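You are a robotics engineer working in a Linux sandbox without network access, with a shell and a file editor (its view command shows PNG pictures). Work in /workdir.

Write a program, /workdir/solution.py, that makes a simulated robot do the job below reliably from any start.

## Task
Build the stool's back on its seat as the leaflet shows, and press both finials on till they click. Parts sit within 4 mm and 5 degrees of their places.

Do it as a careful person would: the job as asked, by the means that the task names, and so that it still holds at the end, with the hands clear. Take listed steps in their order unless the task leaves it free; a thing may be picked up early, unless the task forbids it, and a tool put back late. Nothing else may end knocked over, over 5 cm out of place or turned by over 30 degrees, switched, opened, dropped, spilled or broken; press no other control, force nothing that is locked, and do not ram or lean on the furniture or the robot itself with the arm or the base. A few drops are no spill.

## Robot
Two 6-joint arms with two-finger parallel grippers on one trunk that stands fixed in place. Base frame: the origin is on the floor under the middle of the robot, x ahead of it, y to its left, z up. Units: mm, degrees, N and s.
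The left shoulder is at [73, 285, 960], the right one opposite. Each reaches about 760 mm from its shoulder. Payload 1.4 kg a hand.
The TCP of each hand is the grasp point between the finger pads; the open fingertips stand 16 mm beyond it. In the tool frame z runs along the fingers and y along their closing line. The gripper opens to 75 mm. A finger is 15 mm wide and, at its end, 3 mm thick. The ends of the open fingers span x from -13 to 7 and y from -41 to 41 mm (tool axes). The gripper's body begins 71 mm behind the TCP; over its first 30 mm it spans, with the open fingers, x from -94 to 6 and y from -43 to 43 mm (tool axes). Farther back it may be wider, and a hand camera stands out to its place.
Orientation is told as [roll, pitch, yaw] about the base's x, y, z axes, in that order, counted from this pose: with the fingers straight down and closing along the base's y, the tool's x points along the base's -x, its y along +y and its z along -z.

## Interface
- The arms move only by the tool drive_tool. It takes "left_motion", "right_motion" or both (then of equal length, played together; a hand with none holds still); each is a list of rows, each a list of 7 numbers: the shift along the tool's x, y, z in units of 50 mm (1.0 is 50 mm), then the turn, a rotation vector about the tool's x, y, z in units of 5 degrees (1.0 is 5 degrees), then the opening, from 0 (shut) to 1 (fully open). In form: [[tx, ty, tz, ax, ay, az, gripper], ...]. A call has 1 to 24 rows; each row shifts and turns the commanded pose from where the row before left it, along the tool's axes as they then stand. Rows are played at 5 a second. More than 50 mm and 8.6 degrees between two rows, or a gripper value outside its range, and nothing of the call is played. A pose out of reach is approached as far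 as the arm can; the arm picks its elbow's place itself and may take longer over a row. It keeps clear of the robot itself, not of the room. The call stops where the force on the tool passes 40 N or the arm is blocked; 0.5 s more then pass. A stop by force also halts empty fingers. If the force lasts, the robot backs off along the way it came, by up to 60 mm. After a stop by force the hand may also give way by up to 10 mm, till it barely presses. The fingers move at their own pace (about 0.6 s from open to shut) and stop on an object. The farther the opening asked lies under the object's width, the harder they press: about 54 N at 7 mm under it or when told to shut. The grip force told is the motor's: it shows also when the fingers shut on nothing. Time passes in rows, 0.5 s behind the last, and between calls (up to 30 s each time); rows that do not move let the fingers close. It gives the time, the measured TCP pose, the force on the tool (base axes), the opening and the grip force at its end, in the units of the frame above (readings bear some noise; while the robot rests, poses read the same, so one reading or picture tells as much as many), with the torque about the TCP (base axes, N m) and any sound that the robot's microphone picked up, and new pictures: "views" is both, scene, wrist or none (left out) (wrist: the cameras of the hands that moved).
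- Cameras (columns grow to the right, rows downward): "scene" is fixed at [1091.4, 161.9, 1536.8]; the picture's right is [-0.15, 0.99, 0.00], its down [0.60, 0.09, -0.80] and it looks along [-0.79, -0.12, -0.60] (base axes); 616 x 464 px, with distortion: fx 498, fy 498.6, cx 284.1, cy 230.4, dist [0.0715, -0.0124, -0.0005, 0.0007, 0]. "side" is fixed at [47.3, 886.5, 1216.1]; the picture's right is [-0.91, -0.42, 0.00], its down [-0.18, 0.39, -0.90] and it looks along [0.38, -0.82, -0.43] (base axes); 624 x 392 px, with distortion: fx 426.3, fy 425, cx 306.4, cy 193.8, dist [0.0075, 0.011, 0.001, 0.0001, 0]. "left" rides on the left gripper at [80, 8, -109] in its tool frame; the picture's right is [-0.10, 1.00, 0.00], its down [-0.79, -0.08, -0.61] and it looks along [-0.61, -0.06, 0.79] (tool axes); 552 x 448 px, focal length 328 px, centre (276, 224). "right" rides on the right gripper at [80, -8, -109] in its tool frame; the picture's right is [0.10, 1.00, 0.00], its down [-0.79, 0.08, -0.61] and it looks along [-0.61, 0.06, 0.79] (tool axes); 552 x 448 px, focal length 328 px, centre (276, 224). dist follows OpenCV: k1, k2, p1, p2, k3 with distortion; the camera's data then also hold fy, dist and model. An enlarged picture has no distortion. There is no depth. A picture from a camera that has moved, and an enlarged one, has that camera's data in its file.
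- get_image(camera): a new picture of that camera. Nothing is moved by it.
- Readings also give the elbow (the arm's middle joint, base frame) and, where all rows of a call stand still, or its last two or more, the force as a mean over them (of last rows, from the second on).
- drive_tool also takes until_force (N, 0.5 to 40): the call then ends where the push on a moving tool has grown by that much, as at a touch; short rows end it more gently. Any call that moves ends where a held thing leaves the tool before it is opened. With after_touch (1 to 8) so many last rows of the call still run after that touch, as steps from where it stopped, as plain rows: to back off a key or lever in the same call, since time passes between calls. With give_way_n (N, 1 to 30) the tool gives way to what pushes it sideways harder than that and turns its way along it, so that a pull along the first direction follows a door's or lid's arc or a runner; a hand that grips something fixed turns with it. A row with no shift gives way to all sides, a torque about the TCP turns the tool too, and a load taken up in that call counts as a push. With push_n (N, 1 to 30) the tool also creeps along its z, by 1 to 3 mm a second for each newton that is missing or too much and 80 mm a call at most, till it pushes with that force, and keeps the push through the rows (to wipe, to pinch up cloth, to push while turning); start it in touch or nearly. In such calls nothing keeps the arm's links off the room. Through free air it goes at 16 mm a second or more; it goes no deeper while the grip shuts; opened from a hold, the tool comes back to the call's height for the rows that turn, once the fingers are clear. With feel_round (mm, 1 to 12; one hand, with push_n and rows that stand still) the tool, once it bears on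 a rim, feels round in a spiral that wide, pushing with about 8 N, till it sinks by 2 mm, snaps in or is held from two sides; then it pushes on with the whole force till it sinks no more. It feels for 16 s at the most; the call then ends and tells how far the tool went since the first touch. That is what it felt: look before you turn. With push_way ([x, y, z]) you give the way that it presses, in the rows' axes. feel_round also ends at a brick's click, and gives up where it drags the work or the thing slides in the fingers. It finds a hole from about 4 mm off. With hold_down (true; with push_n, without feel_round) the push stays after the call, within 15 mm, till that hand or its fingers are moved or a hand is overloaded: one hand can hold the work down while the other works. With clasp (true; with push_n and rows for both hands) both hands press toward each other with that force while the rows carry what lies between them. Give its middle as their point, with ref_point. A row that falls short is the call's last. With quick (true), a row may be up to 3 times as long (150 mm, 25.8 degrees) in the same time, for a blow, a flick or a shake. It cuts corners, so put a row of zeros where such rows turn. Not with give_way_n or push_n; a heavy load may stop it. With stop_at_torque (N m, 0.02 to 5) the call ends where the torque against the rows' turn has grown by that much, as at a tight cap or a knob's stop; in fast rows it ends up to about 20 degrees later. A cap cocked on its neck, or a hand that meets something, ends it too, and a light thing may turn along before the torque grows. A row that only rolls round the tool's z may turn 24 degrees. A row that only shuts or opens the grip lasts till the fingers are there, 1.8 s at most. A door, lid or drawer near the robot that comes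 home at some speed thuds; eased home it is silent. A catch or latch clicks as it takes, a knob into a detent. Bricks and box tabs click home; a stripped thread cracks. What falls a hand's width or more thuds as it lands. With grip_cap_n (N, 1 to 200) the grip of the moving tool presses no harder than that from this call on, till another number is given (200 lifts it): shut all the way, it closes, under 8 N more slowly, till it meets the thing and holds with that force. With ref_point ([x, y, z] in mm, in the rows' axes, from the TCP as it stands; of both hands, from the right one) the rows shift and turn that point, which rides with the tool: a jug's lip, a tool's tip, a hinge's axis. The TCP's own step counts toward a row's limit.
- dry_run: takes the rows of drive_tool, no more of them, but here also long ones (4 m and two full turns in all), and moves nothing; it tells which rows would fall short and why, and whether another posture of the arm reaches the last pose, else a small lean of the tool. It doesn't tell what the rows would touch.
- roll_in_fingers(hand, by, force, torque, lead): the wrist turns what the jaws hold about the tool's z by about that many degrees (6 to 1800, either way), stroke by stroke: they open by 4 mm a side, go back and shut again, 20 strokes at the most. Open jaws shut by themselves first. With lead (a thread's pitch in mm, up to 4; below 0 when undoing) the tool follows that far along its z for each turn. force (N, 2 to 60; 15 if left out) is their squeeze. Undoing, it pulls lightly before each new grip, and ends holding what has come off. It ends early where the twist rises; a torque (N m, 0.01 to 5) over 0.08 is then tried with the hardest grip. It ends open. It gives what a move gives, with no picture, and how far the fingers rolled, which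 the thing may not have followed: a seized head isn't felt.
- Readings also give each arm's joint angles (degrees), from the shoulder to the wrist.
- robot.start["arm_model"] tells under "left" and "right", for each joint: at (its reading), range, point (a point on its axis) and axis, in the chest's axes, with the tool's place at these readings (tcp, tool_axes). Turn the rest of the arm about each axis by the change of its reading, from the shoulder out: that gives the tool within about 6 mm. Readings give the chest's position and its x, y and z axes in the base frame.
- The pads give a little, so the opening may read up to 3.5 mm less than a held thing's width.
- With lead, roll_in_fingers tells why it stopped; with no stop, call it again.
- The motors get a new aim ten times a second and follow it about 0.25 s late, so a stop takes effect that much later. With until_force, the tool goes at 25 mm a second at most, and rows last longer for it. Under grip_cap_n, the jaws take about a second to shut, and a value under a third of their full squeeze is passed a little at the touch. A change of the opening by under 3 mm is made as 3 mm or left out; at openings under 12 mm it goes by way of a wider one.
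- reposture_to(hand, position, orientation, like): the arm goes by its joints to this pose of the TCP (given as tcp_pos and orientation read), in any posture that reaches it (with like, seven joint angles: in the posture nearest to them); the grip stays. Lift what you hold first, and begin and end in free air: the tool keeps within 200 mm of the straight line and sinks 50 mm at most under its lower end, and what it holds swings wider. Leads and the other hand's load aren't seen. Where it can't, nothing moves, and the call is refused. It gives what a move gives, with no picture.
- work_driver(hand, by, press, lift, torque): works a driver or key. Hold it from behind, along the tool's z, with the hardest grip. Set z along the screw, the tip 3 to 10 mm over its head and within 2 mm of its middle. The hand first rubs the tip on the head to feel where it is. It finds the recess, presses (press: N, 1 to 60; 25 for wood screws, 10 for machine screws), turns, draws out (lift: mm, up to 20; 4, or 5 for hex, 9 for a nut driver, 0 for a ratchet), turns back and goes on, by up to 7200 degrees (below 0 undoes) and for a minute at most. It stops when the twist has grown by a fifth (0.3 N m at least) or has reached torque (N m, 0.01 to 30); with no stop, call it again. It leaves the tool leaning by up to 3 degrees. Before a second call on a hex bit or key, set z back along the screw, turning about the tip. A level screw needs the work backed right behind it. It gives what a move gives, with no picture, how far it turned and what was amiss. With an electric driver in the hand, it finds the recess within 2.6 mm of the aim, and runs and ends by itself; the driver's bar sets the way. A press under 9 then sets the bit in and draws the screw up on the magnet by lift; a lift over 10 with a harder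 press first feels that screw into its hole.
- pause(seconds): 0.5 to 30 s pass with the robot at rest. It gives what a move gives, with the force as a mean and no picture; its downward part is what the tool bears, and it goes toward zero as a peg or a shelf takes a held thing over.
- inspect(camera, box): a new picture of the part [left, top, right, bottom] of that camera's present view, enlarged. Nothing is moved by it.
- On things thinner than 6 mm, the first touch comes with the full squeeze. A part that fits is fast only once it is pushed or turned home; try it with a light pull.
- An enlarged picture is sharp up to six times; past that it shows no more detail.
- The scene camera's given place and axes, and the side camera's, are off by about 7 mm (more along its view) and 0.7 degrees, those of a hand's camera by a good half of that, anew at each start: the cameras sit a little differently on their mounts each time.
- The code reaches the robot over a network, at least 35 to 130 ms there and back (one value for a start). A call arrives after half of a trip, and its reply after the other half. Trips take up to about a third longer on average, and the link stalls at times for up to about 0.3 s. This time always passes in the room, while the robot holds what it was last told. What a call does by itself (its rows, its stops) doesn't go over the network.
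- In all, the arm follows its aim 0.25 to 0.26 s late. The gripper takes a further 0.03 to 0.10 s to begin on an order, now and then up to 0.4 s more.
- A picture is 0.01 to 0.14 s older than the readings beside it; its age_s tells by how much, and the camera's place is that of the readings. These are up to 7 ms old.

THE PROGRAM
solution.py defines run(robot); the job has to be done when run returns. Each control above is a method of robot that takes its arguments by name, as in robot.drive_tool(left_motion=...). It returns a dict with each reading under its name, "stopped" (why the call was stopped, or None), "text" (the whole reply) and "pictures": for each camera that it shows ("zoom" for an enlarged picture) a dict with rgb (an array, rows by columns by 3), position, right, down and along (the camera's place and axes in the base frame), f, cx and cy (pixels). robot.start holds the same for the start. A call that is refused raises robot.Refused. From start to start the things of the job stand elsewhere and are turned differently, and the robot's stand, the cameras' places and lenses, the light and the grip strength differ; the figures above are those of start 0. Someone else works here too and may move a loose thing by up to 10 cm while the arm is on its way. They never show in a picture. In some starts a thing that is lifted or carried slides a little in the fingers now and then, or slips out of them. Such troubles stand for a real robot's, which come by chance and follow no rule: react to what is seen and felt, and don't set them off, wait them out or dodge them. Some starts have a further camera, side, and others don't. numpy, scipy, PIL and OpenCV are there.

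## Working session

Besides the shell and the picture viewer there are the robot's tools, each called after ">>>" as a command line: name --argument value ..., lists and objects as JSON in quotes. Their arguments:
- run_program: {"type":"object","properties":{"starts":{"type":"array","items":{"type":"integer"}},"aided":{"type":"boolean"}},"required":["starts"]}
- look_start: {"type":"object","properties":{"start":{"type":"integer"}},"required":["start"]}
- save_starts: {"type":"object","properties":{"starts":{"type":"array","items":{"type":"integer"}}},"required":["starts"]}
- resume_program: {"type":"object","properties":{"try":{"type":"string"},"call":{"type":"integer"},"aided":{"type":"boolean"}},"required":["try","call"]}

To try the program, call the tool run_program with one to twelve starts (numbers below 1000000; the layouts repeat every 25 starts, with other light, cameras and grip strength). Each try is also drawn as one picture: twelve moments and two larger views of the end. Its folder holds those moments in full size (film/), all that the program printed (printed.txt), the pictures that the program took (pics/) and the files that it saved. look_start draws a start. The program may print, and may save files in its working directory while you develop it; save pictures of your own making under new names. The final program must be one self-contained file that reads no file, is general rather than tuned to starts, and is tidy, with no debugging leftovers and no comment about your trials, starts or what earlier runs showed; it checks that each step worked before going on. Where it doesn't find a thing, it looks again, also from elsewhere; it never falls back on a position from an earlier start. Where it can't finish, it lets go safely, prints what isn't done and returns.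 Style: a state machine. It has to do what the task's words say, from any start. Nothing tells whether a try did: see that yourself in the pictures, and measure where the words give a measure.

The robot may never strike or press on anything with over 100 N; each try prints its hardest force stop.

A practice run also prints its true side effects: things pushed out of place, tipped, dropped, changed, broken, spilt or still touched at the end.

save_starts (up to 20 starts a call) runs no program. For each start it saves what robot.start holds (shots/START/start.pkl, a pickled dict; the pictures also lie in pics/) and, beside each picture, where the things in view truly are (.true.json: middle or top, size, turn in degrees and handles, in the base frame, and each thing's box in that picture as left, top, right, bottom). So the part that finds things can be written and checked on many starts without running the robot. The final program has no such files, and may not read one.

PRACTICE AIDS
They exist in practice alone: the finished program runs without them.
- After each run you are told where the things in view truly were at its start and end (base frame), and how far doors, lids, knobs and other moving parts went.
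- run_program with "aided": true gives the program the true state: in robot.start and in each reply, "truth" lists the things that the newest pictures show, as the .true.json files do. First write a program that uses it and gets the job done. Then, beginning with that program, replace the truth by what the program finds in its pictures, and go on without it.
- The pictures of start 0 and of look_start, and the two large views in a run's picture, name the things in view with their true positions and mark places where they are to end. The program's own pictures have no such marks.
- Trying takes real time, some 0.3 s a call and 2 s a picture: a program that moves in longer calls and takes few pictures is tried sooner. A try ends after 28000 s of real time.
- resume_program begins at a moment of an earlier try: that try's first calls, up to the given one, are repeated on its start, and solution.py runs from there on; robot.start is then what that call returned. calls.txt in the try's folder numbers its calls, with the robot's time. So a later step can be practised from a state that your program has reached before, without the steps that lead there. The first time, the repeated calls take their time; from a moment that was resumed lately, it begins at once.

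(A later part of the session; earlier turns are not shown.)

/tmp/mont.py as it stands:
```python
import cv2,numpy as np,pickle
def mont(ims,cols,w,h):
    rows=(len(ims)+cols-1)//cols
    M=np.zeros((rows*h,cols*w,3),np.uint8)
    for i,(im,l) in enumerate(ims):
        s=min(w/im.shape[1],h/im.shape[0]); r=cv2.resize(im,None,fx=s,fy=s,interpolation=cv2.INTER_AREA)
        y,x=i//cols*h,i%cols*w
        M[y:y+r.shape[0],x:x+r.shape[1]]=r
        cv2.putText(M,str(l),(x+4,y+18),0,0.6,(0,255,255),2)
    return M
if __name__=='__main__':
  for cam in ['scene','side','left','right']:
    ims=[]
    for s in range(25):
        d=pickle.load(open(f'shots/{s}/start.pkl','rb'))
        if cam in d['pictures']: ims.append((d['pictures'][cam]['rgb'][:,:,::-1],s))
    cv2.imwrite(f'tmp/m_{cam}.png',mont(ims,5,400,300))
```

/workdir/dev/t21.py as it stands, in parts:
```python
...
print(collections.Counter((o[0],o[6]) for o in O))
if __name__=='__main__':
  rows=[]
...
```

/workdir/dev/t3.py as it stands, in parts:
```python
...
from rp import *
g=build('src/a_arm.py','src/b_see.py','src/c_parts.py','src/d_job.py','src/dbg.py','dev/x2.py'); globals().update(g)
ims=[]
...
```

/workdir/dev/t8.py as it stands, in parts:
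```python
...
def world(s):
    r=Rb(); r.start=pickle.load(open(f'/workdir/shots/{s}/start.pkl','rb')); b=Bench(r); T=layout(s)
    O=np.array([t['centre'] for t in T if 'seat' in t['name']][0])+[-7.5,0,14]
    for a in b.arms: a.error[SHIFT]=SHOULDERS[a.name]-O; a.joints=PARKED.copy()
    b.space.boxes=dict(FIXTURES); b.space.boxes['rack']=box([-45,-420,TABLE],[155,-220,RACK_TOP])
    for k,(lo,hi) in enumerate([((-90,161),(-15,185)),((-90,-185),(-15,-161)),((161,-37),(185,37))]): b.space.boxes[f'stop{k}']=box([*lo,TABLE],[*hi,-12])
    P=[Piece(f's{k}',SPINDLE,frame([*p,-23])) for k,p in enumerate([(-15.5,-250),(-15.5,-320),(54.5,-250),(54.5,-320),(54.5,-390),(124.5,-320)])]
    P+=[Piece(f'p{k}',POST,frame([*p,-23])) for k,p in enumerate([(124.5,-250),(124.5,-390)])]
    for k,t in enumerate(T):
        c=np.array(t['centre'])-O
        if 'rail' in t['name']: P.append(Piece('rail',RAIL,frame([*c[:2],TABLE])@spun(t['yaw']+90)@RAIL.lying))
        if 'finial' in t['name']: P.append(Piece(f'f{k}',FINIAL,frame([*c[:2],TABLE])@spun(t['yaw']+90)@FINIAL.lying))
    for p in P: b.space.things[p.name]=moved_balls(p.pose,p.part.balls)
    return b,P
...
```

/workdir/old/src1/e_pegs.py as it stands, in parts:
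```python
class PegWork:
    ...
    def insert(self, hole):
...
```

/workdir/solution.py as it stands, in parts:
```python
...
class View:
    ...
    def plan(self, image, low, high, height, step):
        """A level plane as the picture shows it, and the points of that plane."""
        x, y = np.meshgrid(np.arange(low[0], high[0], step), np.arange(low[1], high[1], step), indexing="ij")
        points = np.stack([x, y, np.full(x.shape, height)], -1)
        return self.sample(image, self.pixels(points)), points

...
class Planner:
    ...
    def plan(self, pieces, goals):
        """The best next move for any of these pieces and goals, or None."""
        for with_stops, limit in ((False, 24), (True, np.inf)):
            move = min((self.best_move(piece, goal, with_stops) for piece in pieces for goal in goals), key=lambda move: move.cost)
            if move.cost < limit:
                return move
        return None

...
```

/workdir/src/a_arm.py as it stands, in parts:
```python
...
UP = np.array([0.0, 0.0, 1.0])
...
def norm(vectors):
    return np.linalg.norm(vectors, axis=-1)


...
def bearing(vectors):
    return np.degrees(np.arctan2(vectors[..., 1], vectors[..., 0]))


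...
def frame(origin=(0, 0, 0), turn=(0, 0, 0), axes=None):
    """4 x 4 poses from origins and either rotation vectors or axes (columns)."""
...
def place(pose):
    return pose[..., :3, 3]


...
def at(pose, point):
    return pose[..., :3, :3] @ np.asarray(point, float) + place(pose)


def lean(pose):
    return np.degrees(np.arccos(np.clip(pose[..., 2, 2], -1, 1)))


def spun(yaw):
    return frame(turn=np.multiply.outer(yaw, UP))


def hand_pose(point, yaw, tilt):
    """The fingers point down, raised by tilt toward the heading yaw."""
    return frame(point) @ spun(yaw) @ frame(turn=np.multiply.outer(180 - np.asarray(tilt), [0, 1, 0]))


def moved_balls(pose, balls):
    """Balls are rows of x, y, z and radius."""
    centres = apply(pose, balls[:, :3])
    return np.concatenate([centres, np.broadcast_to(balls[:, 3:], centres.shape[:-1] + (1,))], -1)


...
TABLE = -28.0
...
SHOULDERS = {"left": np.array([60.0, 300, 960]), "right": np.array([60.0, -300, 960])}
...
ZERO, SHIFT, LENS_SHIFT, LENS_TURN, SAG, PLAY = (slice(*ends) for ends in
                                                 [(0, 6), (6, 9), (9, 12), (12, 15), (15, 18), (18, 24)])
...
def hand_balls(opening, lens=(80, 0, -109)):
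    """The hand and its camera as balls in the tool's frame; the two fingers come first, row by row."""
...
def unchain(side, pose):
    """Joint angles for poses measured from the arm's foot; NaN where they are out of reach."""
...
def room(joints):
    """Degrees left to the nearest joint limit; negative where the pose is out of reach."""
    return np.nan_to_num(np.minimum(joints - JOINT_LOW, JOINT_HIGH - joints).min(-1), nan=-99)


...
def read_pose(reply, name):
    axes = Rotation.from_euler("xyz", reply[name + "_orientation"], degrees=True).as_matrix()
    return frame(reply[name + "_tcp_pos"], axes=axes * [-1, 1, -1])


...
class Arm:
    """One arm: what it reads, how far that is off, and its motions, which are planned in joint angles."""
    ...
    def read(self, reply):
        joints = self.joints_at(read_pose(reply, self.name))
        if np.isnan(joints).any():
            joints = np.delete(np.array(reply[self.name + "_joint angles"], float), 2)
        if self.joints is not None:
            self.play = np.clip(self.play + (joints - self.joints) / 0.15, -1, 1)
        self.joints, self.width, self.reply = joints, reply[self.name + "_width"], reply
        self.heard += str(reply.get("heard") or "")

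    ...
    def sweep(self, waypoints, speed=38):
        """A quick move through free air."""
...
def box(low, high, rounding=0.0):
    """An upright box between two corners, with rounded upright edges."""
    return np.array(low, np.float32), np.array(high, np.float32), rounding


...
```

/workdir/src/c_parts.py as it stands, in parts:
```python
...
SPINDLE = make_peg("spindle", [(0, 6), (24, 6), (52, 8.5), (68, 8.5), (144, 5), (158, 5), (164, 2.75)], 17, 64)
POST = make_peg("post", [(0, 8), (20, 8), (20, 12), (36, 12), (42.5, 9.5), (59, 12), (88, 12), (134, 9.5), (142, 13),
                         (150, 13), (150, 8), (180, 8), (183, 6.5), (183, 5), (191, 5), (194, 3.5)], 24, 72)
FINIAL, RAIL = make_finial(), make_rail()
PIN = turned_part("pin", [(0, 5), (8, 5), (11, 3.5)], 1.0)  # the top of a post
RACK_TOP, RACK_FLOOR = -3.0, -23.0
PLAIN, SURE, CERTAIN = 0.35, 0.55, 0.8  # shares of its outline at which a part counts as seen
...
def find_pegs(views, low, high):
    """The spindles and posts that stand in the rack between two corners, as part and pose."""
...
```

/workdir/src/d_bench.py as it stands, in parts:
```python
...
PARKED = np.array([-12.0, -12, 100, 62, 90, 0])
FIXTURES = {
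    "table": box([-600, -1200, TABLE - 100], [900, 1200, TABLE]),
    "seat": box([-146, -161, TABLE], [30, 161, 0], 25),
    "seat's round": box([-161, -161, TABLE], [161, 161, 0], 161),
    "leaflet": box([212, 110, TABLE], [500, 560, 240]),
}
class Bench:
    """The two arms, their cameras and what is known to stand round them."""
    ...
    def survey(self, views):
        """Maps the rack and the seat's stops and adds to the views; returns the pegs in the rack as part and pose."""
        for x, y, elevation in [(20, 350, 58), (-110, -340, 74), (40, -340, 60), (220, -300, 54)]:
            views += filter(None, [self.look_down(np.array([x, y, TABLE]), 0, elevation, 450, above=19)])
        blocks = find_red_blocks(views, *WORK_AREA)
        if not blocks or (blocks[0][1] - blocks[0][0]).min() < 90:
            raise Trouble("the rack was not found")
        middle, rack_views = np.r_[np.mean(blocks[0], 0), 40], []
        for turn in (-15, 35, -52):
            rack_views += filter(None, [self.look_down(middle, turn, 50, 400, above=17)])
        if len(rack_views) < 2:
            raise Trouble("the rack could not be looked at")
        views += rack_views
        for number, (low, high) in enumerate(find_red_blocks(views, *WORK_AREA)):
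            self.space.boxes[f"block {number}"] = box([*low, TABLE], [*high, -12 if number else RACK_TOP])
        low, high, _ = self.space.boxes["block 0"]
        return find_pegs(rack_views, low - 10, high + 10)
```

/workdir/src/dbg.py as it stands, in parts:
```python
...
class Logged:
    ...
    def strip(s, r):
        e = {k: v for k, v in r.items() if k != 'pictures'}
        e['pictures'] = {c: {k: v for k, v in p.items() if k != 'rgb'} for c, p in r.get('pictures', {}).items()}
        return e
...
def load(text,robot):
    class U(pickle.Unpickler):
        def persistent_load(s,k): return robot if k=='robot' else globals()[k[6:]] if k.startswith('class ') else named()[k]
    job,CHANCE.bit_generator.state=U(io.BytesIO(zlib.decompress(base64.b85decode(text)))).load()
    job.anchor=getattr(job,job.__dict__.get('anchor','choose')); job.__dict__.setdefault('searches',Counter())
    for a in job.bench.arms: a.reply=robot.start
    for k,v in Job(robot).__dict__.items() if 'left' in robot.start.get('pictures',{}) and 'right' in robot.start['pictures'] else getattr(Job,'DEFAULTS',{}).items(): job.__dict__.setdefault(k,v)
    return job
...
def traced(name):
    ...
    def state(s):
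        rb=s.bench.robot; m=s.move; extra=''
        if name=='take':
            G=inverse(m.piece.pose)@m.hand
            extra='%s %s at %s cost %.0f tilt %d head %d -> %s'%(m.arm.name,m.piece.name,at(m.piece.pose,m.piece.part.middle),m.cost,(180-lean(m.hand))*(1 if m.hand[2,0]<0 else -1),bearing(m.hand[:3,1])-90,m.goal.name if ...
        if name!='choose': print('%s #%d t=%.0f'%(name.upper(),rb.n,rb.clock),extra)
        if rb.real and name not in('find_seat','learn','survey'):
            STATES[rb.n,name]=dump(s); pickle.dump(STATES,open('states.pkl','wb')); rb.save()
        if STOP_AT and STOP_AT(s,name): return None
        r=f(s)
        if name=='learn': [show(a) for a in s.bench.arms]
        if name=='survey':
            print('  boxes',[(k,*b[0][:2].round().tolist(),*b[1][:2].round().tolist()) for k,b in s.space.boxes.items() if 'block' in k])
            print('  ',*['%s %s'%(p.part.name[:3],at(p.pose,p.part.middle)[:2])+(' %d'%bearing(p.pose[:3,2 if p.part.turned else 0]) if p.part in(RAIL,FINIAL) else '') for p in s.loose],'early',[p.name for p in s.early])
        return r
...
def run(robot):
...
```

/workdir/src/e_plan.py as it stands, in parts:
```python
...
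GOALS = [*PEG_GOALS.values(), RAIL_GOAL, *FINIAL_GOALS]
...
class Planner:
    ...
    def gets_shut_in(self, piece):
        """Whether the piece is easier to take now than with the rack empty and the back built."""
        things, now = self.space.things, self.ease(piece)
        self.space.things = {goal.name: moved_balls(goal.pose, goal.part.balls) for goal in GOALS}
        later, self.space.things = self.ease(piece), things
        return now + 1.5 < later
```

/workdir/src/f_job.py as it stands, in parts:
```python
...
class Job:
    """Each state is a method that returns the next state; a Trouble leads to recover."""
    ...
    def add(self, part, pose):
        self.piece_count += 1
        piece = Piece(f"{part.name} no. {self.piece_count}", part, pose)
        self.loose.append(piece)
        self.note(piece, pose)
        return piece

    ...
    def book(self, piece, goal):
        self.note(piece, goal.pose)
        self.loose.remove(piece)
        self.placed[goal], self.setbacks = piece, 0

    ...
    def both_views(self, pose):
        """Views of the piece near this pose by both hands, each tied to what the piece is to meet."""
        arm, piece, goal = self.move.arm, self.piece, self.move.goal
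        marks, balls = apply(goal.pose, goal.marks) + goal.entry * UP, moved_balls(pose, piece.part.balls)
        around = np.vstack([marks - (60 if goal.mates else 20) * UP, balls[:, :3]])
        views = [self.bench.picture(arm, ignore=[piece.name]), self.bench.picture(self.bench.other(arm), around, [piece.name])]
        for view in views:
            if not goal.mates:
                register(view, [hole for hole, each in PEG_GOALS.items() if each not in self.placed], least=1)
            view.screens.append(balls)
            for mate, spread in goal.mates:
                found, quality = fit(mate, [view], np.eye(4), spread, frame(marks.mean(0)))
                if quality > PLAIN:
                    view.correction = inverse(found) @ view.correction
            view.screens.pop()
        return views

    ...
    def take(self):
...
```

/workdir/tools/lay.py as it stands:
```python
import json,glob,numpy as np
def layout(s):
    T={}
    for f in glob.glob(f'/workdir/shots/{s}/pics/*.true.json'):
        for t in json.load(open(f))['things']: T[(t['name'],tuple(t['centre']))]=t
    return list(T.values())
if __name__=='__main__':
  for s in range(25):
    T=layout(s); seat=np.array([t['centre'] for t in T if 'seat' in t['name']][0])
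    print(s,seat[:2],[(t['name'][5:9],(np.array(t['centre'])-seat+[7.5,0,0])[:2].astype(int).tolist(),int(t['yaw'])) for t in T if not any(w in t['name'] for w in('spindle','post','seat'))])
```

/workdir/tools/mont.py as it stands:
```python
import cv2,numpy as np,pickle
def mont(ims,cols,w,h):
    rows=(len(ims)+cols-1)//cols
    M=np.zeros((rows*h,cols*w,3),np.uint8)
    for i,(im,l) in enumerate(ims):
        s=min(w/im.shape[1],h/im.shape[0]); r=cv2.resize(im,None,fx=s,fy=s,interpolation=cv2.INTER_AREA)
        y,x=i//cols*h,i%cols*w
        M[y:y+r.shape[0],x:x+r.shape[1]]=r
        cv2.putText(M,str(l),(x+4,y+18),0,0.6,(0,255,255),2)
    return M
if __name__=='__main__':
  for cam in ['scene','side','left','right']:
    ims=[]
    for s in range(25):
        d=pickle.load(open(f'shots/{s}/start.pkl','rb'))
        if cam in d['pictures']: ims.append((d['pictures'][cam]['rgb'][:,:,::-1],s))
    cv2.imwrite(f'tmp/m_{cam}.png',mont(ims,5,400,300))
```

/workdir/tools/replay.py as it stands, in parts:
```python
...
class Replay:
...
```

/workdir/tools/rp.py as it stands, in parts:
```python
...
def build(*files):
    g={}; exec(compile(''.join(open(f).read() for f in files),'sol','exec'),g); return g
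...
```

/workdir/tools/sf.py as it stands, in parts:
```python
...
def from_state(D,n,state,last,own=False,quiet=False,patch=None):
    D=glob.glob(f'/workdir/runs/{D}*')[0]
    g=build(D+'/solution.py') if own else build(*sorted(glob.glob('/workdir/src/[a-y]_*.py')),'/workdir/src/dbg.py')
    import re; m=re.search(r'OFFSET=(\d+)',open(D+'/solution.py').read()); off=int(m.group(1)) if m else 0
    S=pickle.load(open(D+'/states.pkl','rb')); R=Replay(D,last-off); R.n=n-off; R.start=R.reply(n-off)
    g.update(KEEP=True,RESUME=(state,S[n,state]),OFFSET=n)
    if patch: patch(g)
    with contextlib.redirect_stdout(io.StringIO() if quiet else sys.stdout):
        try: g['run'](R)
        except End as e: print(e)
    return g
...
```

```bash
cd /workdir && cat tools/rp.py; python tools/lay.py; grep -h "boxes" runs/020*/printed.txt | cut -c1-250; python - <<'E'
import sys; sys.path.insert(0,'tools')
from lay import *
print(layout(0)[:12])
E
grep -h -A1 "boxes" runs/020*/printed.txt | grep fin | sed 's/.*rai/rai/'
```

```text
import sys,time
sys.path.insert(0,'/workdir/tools')
from replay import *
from mont import mont
def build(*files):
    g={}; exec(compile(''.join(open(f).read() for f in files),'sol','exec'),g); return g
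def draw(v,pts=None,col=(0,255,0),img=None,r=1):
    im=np.ascontiguousarray(v.rgb[:,:,::-1]).copy() if img is None else img
    if pts is not None and len(pts):
        for u in v.pixels(np.asarray(pts).reshape(-1,3)):
            if np.isfinite(u).all() and abs(u).max()<5000: cv2.circle(im,tuple((u*16).astype(int).tolist()),int(16*r),col,1,cv2.LINE_AA,4)
    return im
def side_on(v,P,z0,z1,half=22,k=6,axis=(0,0,1)):
    P=np.array(P,float); a=np.array(axis,float); e=np.cross(a,v.camera[:3,3]-P); e/=np.linalg.norm(e)
    z,s=np.meshgrid(np.arange(z1,z0,-1/k),np.arange(-half,half,1/k),indexing='ij')
    im=np.ascontiguousarray(v.sample(v.rgb,v.pixels(P+z[...,None]*a+s[...,None]*e))[:,:,::-1])
    for zz in range(int(np.ceil(z0/10)*10),int(z1),10):
        y=min(int((z1-zz)*k),len(im)-1); im[y,::4]=(0,255,0); cv2.putText(im,str(zz),(0,y-2),0,.4,(0,255,255),1)
    for ss in range(-20,21,5): im[::4,min(int((ss+half)*k),im.shape[1]-1)]=(255,0,0) if ss else (0,0,255)
    return im
def outline(g,v,part,pose,img=None,col=(0,255,0),r=0.8):
    p,n=part.outline(g['place'](g['inverse'](pose)@v.camera)); return draw(v,g['apply'](pose,p),col,img,r)
0 [358.  50.] [('rail', [6, 319], 154), ('fini', [66, -513], -75), ('fini', [-119, -359], 82)]
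1 [458.   0.] [('rail', [2, 358], 3), ('fini', [84, -198], 47), ('fini', [-147, -199], -33)]
2 [408. 100.] [('rail', [51, 300], -1), ('fini', [-28, -204], 152), ('fini', [-32, -487], 148)]
3 [458.   0.] [('rail', [21, 368], -50), ('fini', [35, -494], -106), ('fini', [-121, -254], 154)]
4 [458. 100.] [('rail', [-10, 403], -49), ('fini', [-6, -201], 126), ('fini', [-114, -276], 83)]
5 [358.  50.] [('rail', [79, 321], -36), ('fini', [206, -60], 156), ('fini', [-140, -248], -105)]
6 [408.  50.] [('rail', [92, 328], 119), ('fini', [108, -480], 25), ('fini', [-62, -382], -116)]
7 [408. 100.] [('rail', [-8, 328], 172), ('fini', [69, -517], -144), ('fini', [219, -103], 55)]
8 [508. -50.] [('rail', [-13, 356], 130), ('fini', [-64, -264], 160), ('fini', [-164, -254], 57)]
9 [408. 100.] [('rail', [-12, 366], -97), ('fini', [202, -306], 69), ('fini', [202, -481], 15)]
10 [458.  50.] [('rail', [54, 314], 166), ('fini', [212, -505], 136), ('fini', [-114, -231], 66)]
11 [458. 100.] [('rail', [55, 360], 62), ('fini', [-106, -197], 144), ('fini', [256, -206], -47)]
12 [458. -50.] [('rail', [1, 369], -49), ('fini', [-148, -472], -147), ('fini', [233, -415], 178)]
13 [457. 100.] [('rail', [0, 356], 118), ('fini', [-113, -344], -146), ('fini', [-159, -230], -95)]
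14 [458.  50.] [('rail', [25, 325], -143), ('fini', [200, -94], -7), ('fini', [-82, -209], -56)]
15 [408. -50.] [('rail', [17, 364], -55), ('fini', [222, -388], -21), ('fini', [-101, -374], 114)]
16 [408.   0.] [('rail', [-26, 322], -143), ('fini', [-101, -260], -123), ('fini', [261, -382], -111)]
17 [408. 150.] [('rail', [26, 356], -138), ('fini', [-131, -316], 6), ('fini', [-87, -437], -172)]
18 [458.  50.] [('rail', [44, 377], -90), ('fini', [-123, -285], -127), ('fini', [271, -182], 46)]
19 [458.  50.] [('rail', [7, 312], -30), ('fini', [281, -275], 31), ('fini', [-153, -394], 55)]
20 [458. 100.] [('rail', [-14, 393], 69), ('fini', [285, -356], 121), ('fini', [-84, -436], -136)]
21 [408.   0.] [('rail', [25, 331], -61), ('fini', [-61, -284], 133), ('fini', [-152, -264], -105)]
22 [358. -50.] [('rail', [73, 337], 142), ('fini', [-114, -197], 145), ('fini', [-43, -470], 174)]
23 [508.  50.] [('rail', [-23, 388], -35), ('fini', [-156, -422], 163), ('fini', [-156, -207], 122)]
24 [458. -50.] [('rail', [-21, 332], -48), ('fini', [-108, -485], 19), ('fini', [-126, -374], -105)]
  boxes [('block 0', -50.0, -430.0, 151.0, -214.0)]
  boxes [('block 0', -50.0, -427.0, 151.0, -211.0), ('block 1', -104.0, -190.0, -32.0, -166.0)]
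  boxes [('block 0', -50.0, -427.0, 154.0, -214.0), ('block 1', -104.0, -193.0, -32.0, -169.0)]
  boxes [('block 0', -50.0, -427.0, 154.0, -211.0), ('block 1', -92.0, -178.0, -32.0, -169.0)]
  boxes [('block 0', -47.0, -427.0, 154.0, -211.0), ('block 1', -104.0, -193.0, -29.0, -166.0)]
  boxes [('block 0', -50.0, -427.0, 154.0, -214.0), ('block 1', -95.0, -178.0, -44.0, -169.0)]
[{'name': 'back post', 'centre': [475.0, -340.0, 842.0], 'size': [26.0, 26.0, 194.0], 'yaw': -90.0, 'tilt': 0, 'foot_top_z': [745.0, 939.0], 'box': [0, 240, 59, 331]}, {'name': 'spindle', 'centre': [405.0, -200.0, 827.0], 'size': [17.0, 17.0, 164.0], 'yaw': -90.0, 'tilt': 0, 'foot_top_z': [745.0, 909.0], 'box': [62, 192, 131, 293]}, {'name': 'spindle', 'centre': [335.0, -270.0, 827.0], 'size': [17.0, 17.0, 164.0], 'yaw': -90.0, 'tilt': 0, 'foot_top_z': [745.0, 909.0], 'box': [0, 145, 46, 197]}, {'name': 'spindle', 'centre': [405.0, -270.0, 827.0], 'size': [17.0, 17.0, 164.0], 'yaw': -90.0, 'tilt': 0, 'foot_top_z': [745.0, 909.0], 'box': [0, 196, 78, 297]}, {'name': 'spindle', 'centre': [405.0, -340.0, 827.0], 'size': [17.0, 17.0, 164.0], 'yaw': -90.0, 'tilt': 0, 'foot_top_z': [745.0, 909.0], 'box': [0, 200, 26, 237]}, {'name': 'spindle', 'centre': [475.0, -270.0, 827.0], 'size': [17.0, 17.0, 164.0], 'yaw': -90.0, 'tilt': 0, 'foot_top_z': [745.0, 909.0], 'box': [56, 253, 91, 298]}, {'name': 'spindle', 'centre': [335.0, -200.0, 827.0], 'size': [17.0, 17.0, 164.0], 'yaw': -90.0, 'tilt': 0, 'foot_top_z': [745.0, 909.0], 'box': [13, 139, 106, 241]}, {'name': 'back post', 'centre': [475.0, -200.0, 842.0], 'size': [26.0, 26.0, 194.0], 'yaw': -90.0, 'tilt': 0, 'foot_top_z': [745.0, 939.0]}, {'name': 'back rail', 'centre': [357.0, 369.0, 756.0], 'size': [284.0, 117.0, 32.0], 'yaw': 154.0, 'tilt': 0, 'foot_top_z':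 [740.0, 772.0], 'box': [545, 156, 552, 210]}, {'name': 'ball finial', 'centre': [417.0, -463.0, 754.0], 'size': [30.0, 30.0, 37.0], 'yaw': -75.0, 'tilt': 79, 'foot_top_z': [736.0, 773.0]}, {'name': 'ball finial', 'centre': [231.0, -309.0, 754.0], 'size': [30.0, 30.0, 37.0], 'yaw': 82.0, 'tilt': 79, 'foot_top_z': [736.0, 773.0]}, {'name': 'stool seat', 'centre': [358.0, 50.0, 754.0], 'size': [320.0, 305.0, 28.0], 'yaw': -90.0, 'tilt': 0, 'foot_top_z': [740.0, 768.0], 'box': [144, 0, 536, 247]}]
rai [  5.7 323.4] -115 fin [-122.7 -368.6] -97 fin [  63.7 -516.9] 0 early []
rai [ 55.1 367.3] 151 fin [ 262.8 -210.1] -33 fin [-107.  -199.8] -82 early []
rai [ -4.4 363.4] -152 fin [-167.4 -233.1] 85 fin [-118.  -347.8] 68 early []
rai [ 43.  384.1] 0 fin [-130.  -286.3] 53 fin [ 272.1 -188.6] -140 early []
rai [ 46.6 307.7] 89 fin [ -26.5 -194.1] -31 fin [ -32.1 -497. ] -33 early []
rai [ 73.6 327.7] 53 fin [-144.7 -249. ] 74 fin [211.4 -61.4] -10 early ['finial no. 11']
```

```bash
cd /workdir && cat > tools/kin.py <<'E'
"""kin.py [layouts]: runs the job's planning and routing on a kinematic stand-in with perfect perception"""
import sys,pickle,io,contextlib,time; sys.path.insert(0,'/workdir/tools')
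from rp import *; from lay import layout
import glob
def simulate(s,flip=(0,0),moved=None,verbose=False,only=None):
    g=build(*sorted(glob.glob('/workdir/src/[a-y]_*.py'))); globals().update({k:v for k,v in g.items() if k!='run'})
    start=pickle.load(open(f'/workdir/shots/{s}/start.pkl','rb'))
    class Fake:
        class Refused(Exception): pass
        def __init__(r): r.start=start; r.P={n:read_pose(start,n) for n in('left','right')}; r.w={'left':75,'right':75}; r.t=0
        def reply(r):
            d={'stopped':None,'text':'','heard':'snap'}
            for n in r.P:
                d[n+'_tcp_pos']=place(r.P[n]); d[n+'_orientation']=Rotation.from_matrix(r.P[n][:3,:3]*[-1,1,-1]).as_euler('xyz',degrees=True); d[n+'_width']=r.w[n]; d[n+'_joint angles']=[0]*7
            return d
        def drive_tool(r,left_motion=None,right_motion=None,**o):
            n='left' if left_motion else 'right'
            for w in left_motion or right_motion:
                assert norm(np.array(w[:3]))<=1 and norm(np.array(w[3:6]))<=1.72,w
                r.P[n]=r.P[n]@frame(np.array(w[:3])*50,np.array(w[3:6])*5); r.t+=.2
            r.w[n]=w[6]*75 or job.piece.part.width; r.t+=.6
            return r.reply()
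        def pause(r,seconds): r.t+=seconds; return r.reply()
    R=Fake(); job=Job(R); T=layout(s); o=np.array([t['centre'] for t in T if 'seat' in t['name']][0])+[-7.5,0,14]
    for a in job.bench.arms: a.error[:]=0; a.error[SHIFT]=SHOULDERS[a.name]-o
    Arm.drag=lambda s,w:0*w; Arm.bend=lambda s,j,f:np.zeros(6)
    class V:
        def __init__(v,arm): v.arm=arm; v.screens=[]; v.correction=np.eye(4)
    Bench.picture=lambda b,arm,around=None,ignore=():V(arm)
    g['fit']=lambda part,views,pose,*a,**k:(pose,1.); g['settle']=lambda part,views,pose,*a,**k:(pose,1.); g['register']=lambda *a,**k:[]
    job.space.boxes=dict(FIXTURES); job.space.boxes['block 0']=box([-49,-427,TABLE],[153,-212,-3]); job.space.boxes['block 1']=box([-104,-193,TABLE],[-30,-166,-12])
    k=0
    for t in T:
        c=np.array(t['centre'])-o
        if 'post' in t['name'] or 'spindle' in t['name']: job.add(POST if 'post' in t['name'] else SPINDLE,frame([c[0],c[1],RACK_FLOOR])).fresh=True
        elif 'rail' in t['name']:
            P=spun(t['yaw']+90); job.add(RAIL,frame([c[0],c[1],TABLE])@P@RAIL.lying)
        elif 'finial' in t['name']:
            if moved is not None: c[:2]=moved[k]
            job.add(FINIAL,frame([c[0],c[1],TABLE])@spun(t['yaw']+180*flip[k])@FINIAL.lying); k+=1
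    for a in job.bench.arms: a.sweep(np.array([PARKED]))
    job.anchor=job.choose; job.early=[p for p in job.loose if p.part is FINIAL and job.planner.gets_shut_in(p)]
    if only:
        for goal in GOALS:
            if goal.part.name not in only and not (goal.part is FINIAL) : job.book([p for p in job.loose if p.part is goal.part][0],goal)
        job.early=[]
    log=[]; take=Job.take
    def traced(j):
        m=j.move; log.append('%s%s%.0f%s'%(m.arm.name[0],m.piece.part.name[0].upper(),m.cost,'' if m.stop is None else '*'))
        if verbose: print(m.arm.name,m.piece.name,at(m.piece.pose,m.piece.part.middle).round(),'cost %.0f tilt %d head %d'%(m.cost,(180-lean(m.hand))*(1 if m.hand[2,0]<0 else -1),bearing(m.hand[:3,1])-90),m.goal.name if m.stop is None else (at(m.stop,m.piece.part.middle).round(),round(lean(m.stop))))
        return take(j)
    Job.take=traced; out=io.StringIO(); t0=time.time()
    with contextlib.redirect_stdout(sys.stdout if verbose else out): job.run(job.choose)
    print(s,flip,'placed',len(job.placed),' '.join(log),'t %.0f cpu %.0f'%(R.t,time.time()-t0),dict(Counter(out.getvalue().strip().split('\n'))) if out.getvalue() else '',flush=True)
    return job,g
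if __name__=='__main__':
    for s in [int(a) for a in sys.argv[1:] if a.isdigit()] or range(25): simulate(s,(s%2,s//2%2) if 'flip' not in sys.argv else (1-s%2,1-s//2%2),verbose='v' in sys.argv,only=['finial'] if 'fin' in sys.argv else None)
E
export OMP_NUM_THREADS=1; (timeout 560 python tools/kin.py 0 5 2 13 22 8 > tmp/k1.txt 2>&1 &) ; timeout 560 python tools/kin.py 1 3 4 6 7 9 > tmp/k2.txt 2>&1; sleep 5; cat tmp/k1.txt tmp/k2.txt
```

```text
0 (0, 0) placed 11 lS5 rS7 rS6 rS6 rS5 rS5 lP6 rP4 lR9 rF26* lF4 rF23* rF4 t 480 cpu 55 {'the left arm finds no clear way': 1}
5 (1, 0) placed 11 lF43* lS5 rS7 rS6 rS6 rS5 rS5 lP6 rP4 lR6 lF23* lF4 rF50* rF24* rF4 t 529 cpu 65 
2 (0, 1) placed 11 lS5 rS7 rS6 rS6 rS5 rS5 lP6 rP5 lR6 lF50* lF22* lF4 rF26* rF6 t 504 cpu 50 
13 (1, 0) placed 11 lS6 rS7 rS6 rS6 rS6 rS6 lP6 rP5 lR26* lR7 rF25* lF5 rF27* rF8 t 501 cpu 36 
22 (0, 1) placed 11 rS5 rS7 rS6 rS6 rS5 rS4 rP6 rP5 lR24* lR6 rF54* rF24* rF3 rF28* lF5 t 549 cpu 55 
8 (0, 0) placed 11 rS6 rS7 rS7 rS6 rS6 rS6 rP7 rP6 lR29* rR10 rF31* rF6 rF27* lF8 t 498 cpu 35 
1 (1, 0) placed 11 rF53* rS6 rS7 rS6 rS6 rS5 rS5 rP7 rP5 lR8 rF25* rF6 rF27* lF6 t 493 cpu 47 
3 (1, 1) placed 11 rS6 rS7 rS6 rS6 rS5 rS5 rP7 rP5 lR8 rF26* lF6 rF25* rF6 t 463 cpu 43 
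4 (0, 0) placed 10 lS6 rS7 rS7 rS6 rS6 rS6 lP6 rP5 lR8 rF24* lF5 t 452 cpu 86 {'no way was found to move a finial': 13, 'not done: right finial': 1}
6 (0, 1) placed 10 rS5 rS7 rS6 rS6 rS5 rS5 lP6 rP5 lR25* lR6 rF42* lF23* lF4 t 504 cpu 90 {'no way was found to move a finial': 12, 'not done: right finial': 1}
7 (1, 1) placed 11 lS5 rS7 rS6 rS6 rS5 rS5 lP6 rP5 lR18 rF29* lF4 rF28* rF6 t 472 cpu 40 
9 (1, 0) placed 11 lS5 rS7 rS6 rS6 rS5 rS5 lP6 rP5 lR8 rF26* lF4 rF44* lF25* lF6 t 507 cpu 50 
```

```bash
cd /workdir && cat > dev/t22.py <<'E'
import sys; sys.path.insert(0,'tools')
from fits import *
D=glob.glob('runs/'+sys.argv[1]+'*')[0]
g=build(D+'/solution.py'); VS=[]
_s=g['Bench'].survey
def survey(b,views):
    r=_s(b,views); VS.extend(views); g['PEGS']=r; raise End('x')
g['Bench'].survey=survey
try: g['run'](Replay(D))
except End: pass
P=np.array([p[:3,3] for _,p in g['PEGS']]); c=(P.min(0)+P.max(0))/2; print(c,P.min(0),P.max(0))
ims=[]
for v in VS[-6:]:
    pl,_=v.plan(v.rgb,[-130,-470],[200,-140],-3,0.6); pl=np.ascontiguousarray(pl[:,:,::-1])
    a=((c[:2]-100-[-130,-470])/.6).astype(int); b=((c[:2]+100-[-130,-470])/.6).astype(int)
    cv2.rectangle(pl,(int(a[1]),int(a[0])),(int(b[1]),int(b[0])),(0,255,0),1); ims.append((pl,v.arm.name))
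cv2.imwrite('tmp/a.png',mont(ims,3,550,550))
E
rm -f tmp/a.png; OMP_NUM_THREADS=1 python dev/t22.py 020_start18 | tail -2
```

```text
SURVEY #43 t=69 
[  50.5 -322.6  -23. ] [ -20.6 -392.9  -23. ] [ 121.7 -252.2  -23. ]
```

View /workdir/tmp/a.png

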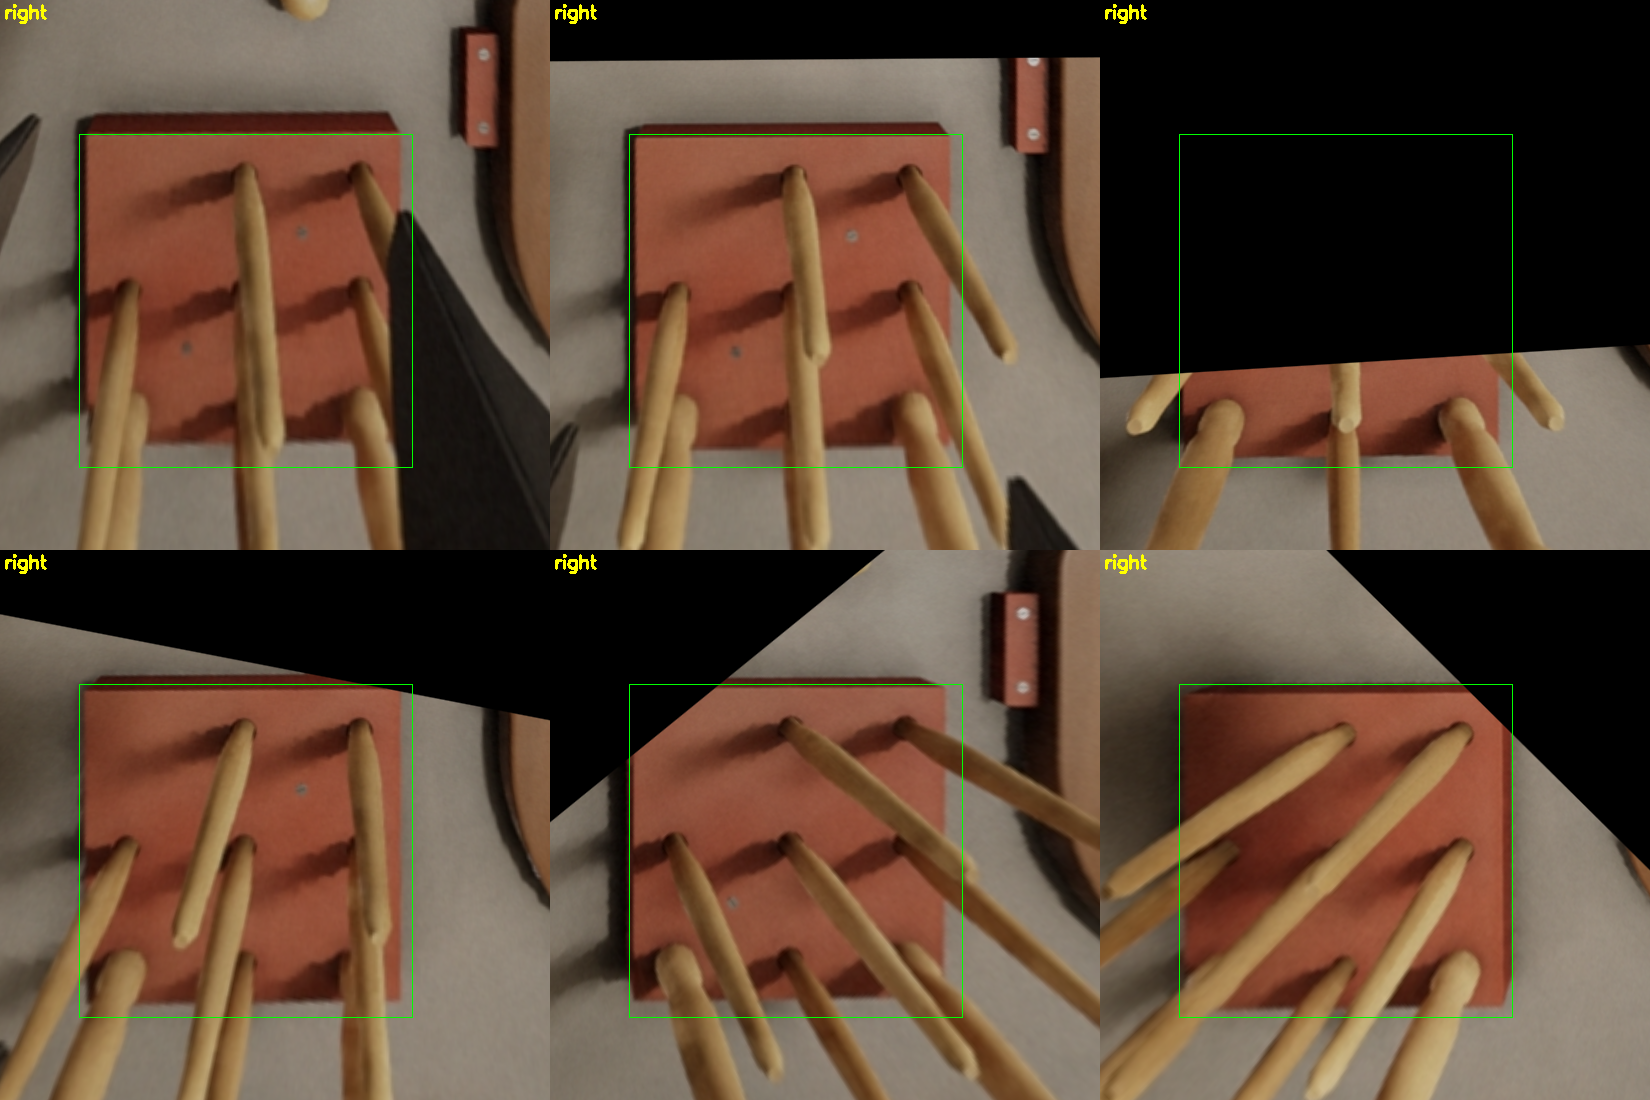

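```bash
cd /workdir && python - <<'E'
p='src/d_bench.py'; s=open(p).read()
s=s.replace('''        low, high, _ = self.space.boxes["block 0"]
        return find_pegs(rack_views, low - 10, high + 10)
''','''        low, high, _ = self.space.boxes["block 0"]
        pegs = find_pegs(rack_views, low - 10, high + 10)
        feet = np.array([place(pose)[:2] for _, pose in pegs])
        if len(pegs) > 5:  # they tell the rack's place better than its outline does
            self.space.boxes["block 0"] = box([*feet.min(0) - RACK_RIM, TABLE], [*feet.max(0) + RACK_RIM, RACK_TOP])
        return pegs
''')
open(p,'w').write(s)
p='src/c_parts.py'; s=open(p).read()
s=s.replace("RACK_TOP, RACK_FLOOR = -3.0, -23.0","RACK_TOP, RACK_FLOOR, RACK_RIM = -3.0, -23.0, 25.0")
open(p,'w').write(s)
p='tools/kin.py'; s=open(p).read()
s=s.replace("box([-49,-427,TABLE],[153,-212,-3])","box([-43,-416,TABLE],[148,-224,-3])")
s=s.replace("job.add(FINIAL,frame([c[0],c[1],TABLE])@spun(t['yaw']+180*flip[k])@FINIAL.lying)","job.add(FINIAL,frame([c[0],c[1],TABLE])@spun(t['yaw']+180*flip[k])@frame([3.4,0,0])@FINIAL.lying)")
open(p,'w').write(s)
E
export OMP_NUM_THREADS=1; (timeout 570 python tools/kin.py 4 6 10 11 12 14 15 16 17 > tmp/k1.txt 2>&1 &) ; timeout 570 python tools/kin.py 18 19 20 21 23 24 1 2 5 > tmp/k2.txt 2>&1; sleep 5; cat tmp/k1.txt tmp/k2.txt
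```

```text
4 (0, 0) placed 11 lS6 rS7 rS7 rS6 rS6 rS6 lP6 rP5 lR8 lF30* lF5 rF27* rF8 t 469 cpu 37 
6 (0, 1) placed 11 rS5 rS7 rS6 rS6 rS5 rS5 lP6 rP5 lR25* lR6 rF42* lF23* lF4 rF55* lF24* rF6 t 563 cpu 56 
10 (0, 1) placed 11 rS6 rS7 rS6 rS6 rS6 rS6 rP7 rP5 lR27* lR8 rF27* lF5 rF26* rF6 t 497 cpu 35 
18 (0, 1) placed 11 rS6 rS7 rS6 rS6 rS6 rS6 rP7 rP5 lR9 rF25* lF5 rF36* rF6 t 466 cpu 38 
19 (1, 1) placed 11 rS6 rS7 rS6 rS6 rS6 rS6 rP7 rP5 lR8 rF39* lF5 rF26* rF6 t 467 cpu 43 
Traceback (most recent call last):
  File "/workdir/tools/kin.py", line 57, in <module>
    for s in [int(a) for a in sys.argv[1:] if a.isdigit()] or range(25): simulate(s,(s%2,s//2%2) if 'flip' not in sys.argv else (1-s%2,1-s//2%2),verbose='v' in sys.argv,only=['finial'] if 'fin' in sys.argv else None)
                                                                         ~~~~~~~~^^^^^^^^^^^^^^^^^^^^^^^^^^^^^^^^^^^^^^^^^^^^^^^^^^^^^^^^^^^^^^^^^^^^^^^^^^^^^^^^^^^^^^^^^^^^^^^^^^^^^^^^^^^^^^^^^^^^^^^^^^^^^^^^^^^^^^^
  File "/workdir/tools/kin.py", line 53, in simulate
    with contextlib.redirect_stdout(sys.stdout if verbose else out): job.run(job.choose)
                                                                     ~~~~~~~^^^^^^^^^^^^
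  File "sol", line 1375, in run
  File "sol", line 1511, in search
  File "sol", line 1011, in find_lying
  File "sol", line 985, in likely_poses
AttributeError: 'V' object has no attribute 'space'
```

```bash
cd /workdir && python - <<'E'
p='tools/kin.py'; s=open(p).read()
s=s.replace("        if 'post' in t['name'] or 'spindle' in t['name']: job.add(POST if 'post' in t['name'] else SPINDLE,frame([c[0],c[1],RACK_FLOOR])).fresh=True\n        elif","        if")
s=s.replace("    k=0\n","    k=0\n    for x,y in [(122.5,-390),(122.5,-250),(-17.5,-250),(122.5,-320),(52.5,-390),(-17.5,-320),(52.5,-250),(52.5,-320)]: job.add(POST if x>100 and y!=-320 else SPINDLE,frame([x,y,RACK_FLOOR])).fresh=True\n")
s=s.replace("    Job.take=traced;","    Job.search=lambda j:print('SEARCH')\n    Job.take=traced;")
open(p,'w').write(s)
E
export OMP_NUM_THREADS=1; timeout 570 python tools/kin.py 20 21 23 24 1 2 5 > tmp/k2.txt 2>&1; sleep 5; cat tmp/k1.txt tmp/k2.txt
```

```text
4 (0, 0) placed 11 lS6 rS7 rS7 rS6 rS6 rS6 lP6 rP5 lR8 lF30* lF5 rF27* rF8 t 469 cpu 37 
6 (0, 1) placed 11 rS5 rS7 rS6 rS6 rS5 rS5 lP6 rP5 lR25* lR6 rF42* lF23* lF4 rF55* lF24* rF6 t 563 cpu 56 
10 (0, 1) placed 11 rS6 rS7 rS6 rS6 rS6 rS6 rP7 rP5 lR27* lR8 rF27* lF5 rF26* rF6 t 497 cpu 35 
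11 (1, 1) placed 11 lS6 rS7 rS7 rS6 rS6 rS6 lP6 rP5 lR8 lF51* lF23* lF5 rF57* rF27* rF8 t 534 cpu 49 
12 (0, 0) placed 11 rS5 rS7 rS7 rS6 rS6 rS5 rP6 rP5 lR8 rF24* rF5 rF28* lF7 t 476 cpu 32 
14 (0, 1) placed 11 rF49* rS6 rS7 rS6 rS6 rS6 rS6 rP7 rP5 lR27* lR8 lF28* lF5 lF39* rF7 t 529 cpu 42 
15 (1, 1) placed 11 rS5 rS7 rS6 rS6 rS6 rS5 rP6 rP5 lR7 rF24* rF4 rF27* lF6 t 482 cpu 50 
16 (0, 0) placed 11 rS5 rS7 rS6 rS6 rS5 rS5 rP6 rP5 lR14 rF24* rF5 rF36* lF5 t 480 cpu 40 
17 (1, 0) placed 11 lS5 rS7 rS7 rS6 rS6 rS6 lP5 rP5 lR26* lR7 rF44* lF22* lF4 rF46* lF23* lF5 t 562 cpu 53 
20 (0, 0) placed 10 lS6 rS7 rS7 rS6 rS6 rS6 lP6 rP5 lR8 rF25* lF5 t 426 cpu 49 {'no way was found to move a finial': 4, 'the finial cannot be looked at': 1, 'SEARCH': 1}
21 (1, 0) placed 11 rS5 rS7 rS6 rS6 rS6 rS5 rP6 rP5 lR7 rF53* lF24* lF5 rF25* rF5 t 504 cpu 48 
23 (1, 1) placed 11 rS6 rS7 rS7 rS6 rS6 rS6 rP9 rP6 lR9 rF26* lF6 rF27* rF8 t 456 cpu 32 
24 (0, 0) placed 11 rS5 rS7 rS7 rS6 rS6 rS5 rP6 rP5 lR8 rF25* rF5 rF25* lF6 t 476 cpu 38 
1 (1, 0) placed 11 rF49* rS6 rS7 rS6 rS6 rS5 rS5 rP7 rP5 lR8 rF25* rF6 rF27* lF6 t 491 cpu 39 
2 (0, 1) placed 11 lS5 rS7 rS6 rS6 rS5 rS5 lP6 rP5 lR6 lF33* lF4 rF26* rF6 t 467 cpu 40 
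5 (1, 0) placed 11 lF43* lS5 rS7 rS6 rS6 rS5 rS5 lP6 rP4 lR6 lF23* lF4 rF50* rF24* rF4 t 529 cpu 56 
```

```bash
cd /workdir && grep -h -A1 "boxes" runs/014_start20/printed.txt | sed 's/.*rai/rai/' | cut -c1-300; cat > dev/t23.py <<'E'
import sys; sys.path.insert(0,'tools')
from rp import *
g=build(*sorted(glob.glob('/workdir/src/[a-y]_*.py'))); globals().update(g)
np.set_printoptions(precision=1,suppress=True,linewidth=200)
for tilt in (43,46,49,52,55,58):
  for depth in (4,9,12):
    for roll in (0,20):
      best=0
      for r in np.arange(600,760,2):
        P=hand_pose(np.array([r,0,755-960.]),0,tilt)@spun(roll)@frame(-depth*UP)
        if room(unchain(1,P))>4: best=r; q=unchain(1,P)
      B=moved_balls(P,hand_balls(56)); h=B[:,2]-B[:,3]+960-740
      print(tilt,depth,roll,'reach',best,q,'tip %.1f fingers %.1f body %.1f'%(h[:10].min(),h[10:36].min(),h[36:].min()))
E
python dev/t23.py
```

```text
43 4 0 reach 668 [ 0.  83.9 25.4 27.7 90.   0. ] tip 4.4 fingers 21.8 body 27.0
43 4 20 reach 670 [-1.5 84.4 24.8 27.8 89.  18.9] tip -2.5 fingers 14.6 body 30.4
43 9 0 reach 672 [ 0.  84.2 23.9 28.9 90.   0. ] tip 8.0 fingers 25.5 body 30.6
43 9 20 reach 674 [-1.5 84.7 23.3 29.  89.  18.9] tip 1.2 fingers 18.2 body 34.0
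43 12 0 reach 674 [ 0.  84.  24.  29.1 90.   0. ] tip 10.2 fingers 27.7 body 32.8
43 12 20 reach 676 [-1.5 84.5 23.4 29.2 89.  18.9] tip 3.3 fingers 20.4 body 36.2
46 4 0 reach 680 [ 0.  86.3 22.2 25.5 90.   0. ] tip 4.6 fingers 21.2 body 19.6
46 4 20 reach 680 [-1.5 84.6 26.2 23.3 88.9 19. ] tip -2.7 fingers 13.5 body 23.2
46 9 0 reach 682 [ 0.  84.  26.1 23.9 90.   0. ] tip 8.1 fingers 24.6 body 23.0
46 9 20 reach 684 [-1.5 84.6 25.4 24.1 88.9 19. ] tip 0.8 fingers 17.0 body 26.6
46 12 0 reach 686 [ 0.  86.  21.4 26.5 90.   0. ] tip 10.1 fingers 26.7 body 25.1
46 12 20 reach 686 [-1.5 84.2 25.7 24.1 88.9 19. ] tip 2.9 fingers 19.1 body 28.7
49 4 0 reach 690 [ 0.  86.8 22.8 21.3 90.   0. ] tip 4.8 fingers 20.5 body 12.1
49 4 20 reach 692 [-1.5 87.8 21.3 21.9 88.9 19. ] tip -2.8 fingers 12.4 body 15.9
49 9 0 reach 694 [ 0.  86.7 22.4 21.9 90.   0. ] tip 8.1 fingers 23.8 body 15.4
49 9 20 reach 694 [-1.5 85.1 26.  19.8 88.9 19. ] tip 0.5 fingers 15.7 body 19.2
49 12 0 reach 696 [ 0.  86.1 23.2 21.7 90.   0. ] tip 10.1 fingers 25.7 body 17.4
49 12 20 reach 698 [-1.5 87.  21.8 22.2 88.9 19. ] tip 2.5 fingers 17.7 body 21.1
52 4 0 reach 700 [ 0.  88.3 21.8 17.9 90.   0. ] tip 5.1 fingers 19.8 body 4.6
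52 4 20 reach 700 [-1.5 86.8 25.3 15.9 88.9 19.1] tip -2.8 fingers 11.4 body 8.6
52 9 0 reach 704 [ 0.  87.9 22.  18.2 90.   0. ] tip 8.2 fingers 22.9 body 7.7
52 9 20 reach 704 [-1.5 86.4 25.5 16.2 88.9 19.1] tip 0.2 fingers 14.5 body 11.7
52 12 0 reach 706 [ 0.  87.1 23.2 17.7 90.   0. ] tip 10.0 fingers 24.7 body 9.6
52 12 20 reach 708 [-1.5 88.2 21.3 18.5 88.9 19.1] tip 2.1 fingers 16.3 body 13.5
55 4 0 reach 708 [ 0.  87.9 24.6 12.5 90.   0. ] tip 5.4 fingers 19.0 body -2.9
55 4 20 reach 710 [-1.5 89.2 22.5 13.3 88.8 19.2] tip -2.9 fingers 10.3 body 1.2
55 9 0 reach 712 [ 0.  87.3 25.2 12.5 90.   0. ] tip 8.2 fingers 21.9 body -0.0
55 9 20 reach 714 [-1.5 88.5 23.3 13.3 88.8 19.2] tip -0.0 fingers 13.2 body 4.1
55 12 0 reach 716 [ 0.  89.  21.3 14.7 90.   0. ] tip 10.0 fingers 23.6 body 1.7
55 12 20 reach 716 [-1.5 87.6 24.6 12.7 88.8 19.2] tip 1.7 fingers 14.9 body 5.8
58 4 0 reach 716 [ 0.  88.6 25.4  8.  90.   0. ] tip 5.7 fingers 18.3 body -10.4
58 4 20 reach 718 [-1.4 89.9 23.1  9.  88.8 19.2] tip -2.9 fingers 9.2 body -6.1
58 9 0 reach 722 [ 0.  90.3 21.3 10.4 90.   0. ] tip 8.3 fingers 20.9 body -7.7
58 9 20 reach 722 [-1.4 89.1 24.2  8.7 88.8 19.2] tip -0.2 fingers 11.9 body -3.5
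58 12 0 reach 724 [ 0.  89.2 23.2  9.6 90.   0. ] tip 9.9 fingers 22.5 body -6.1
58 12 20 reach 724 [-1.4 88.2 25.7  8.1 88.8 19.2] tip 1.4 fingers 13.5 body -1.9
```

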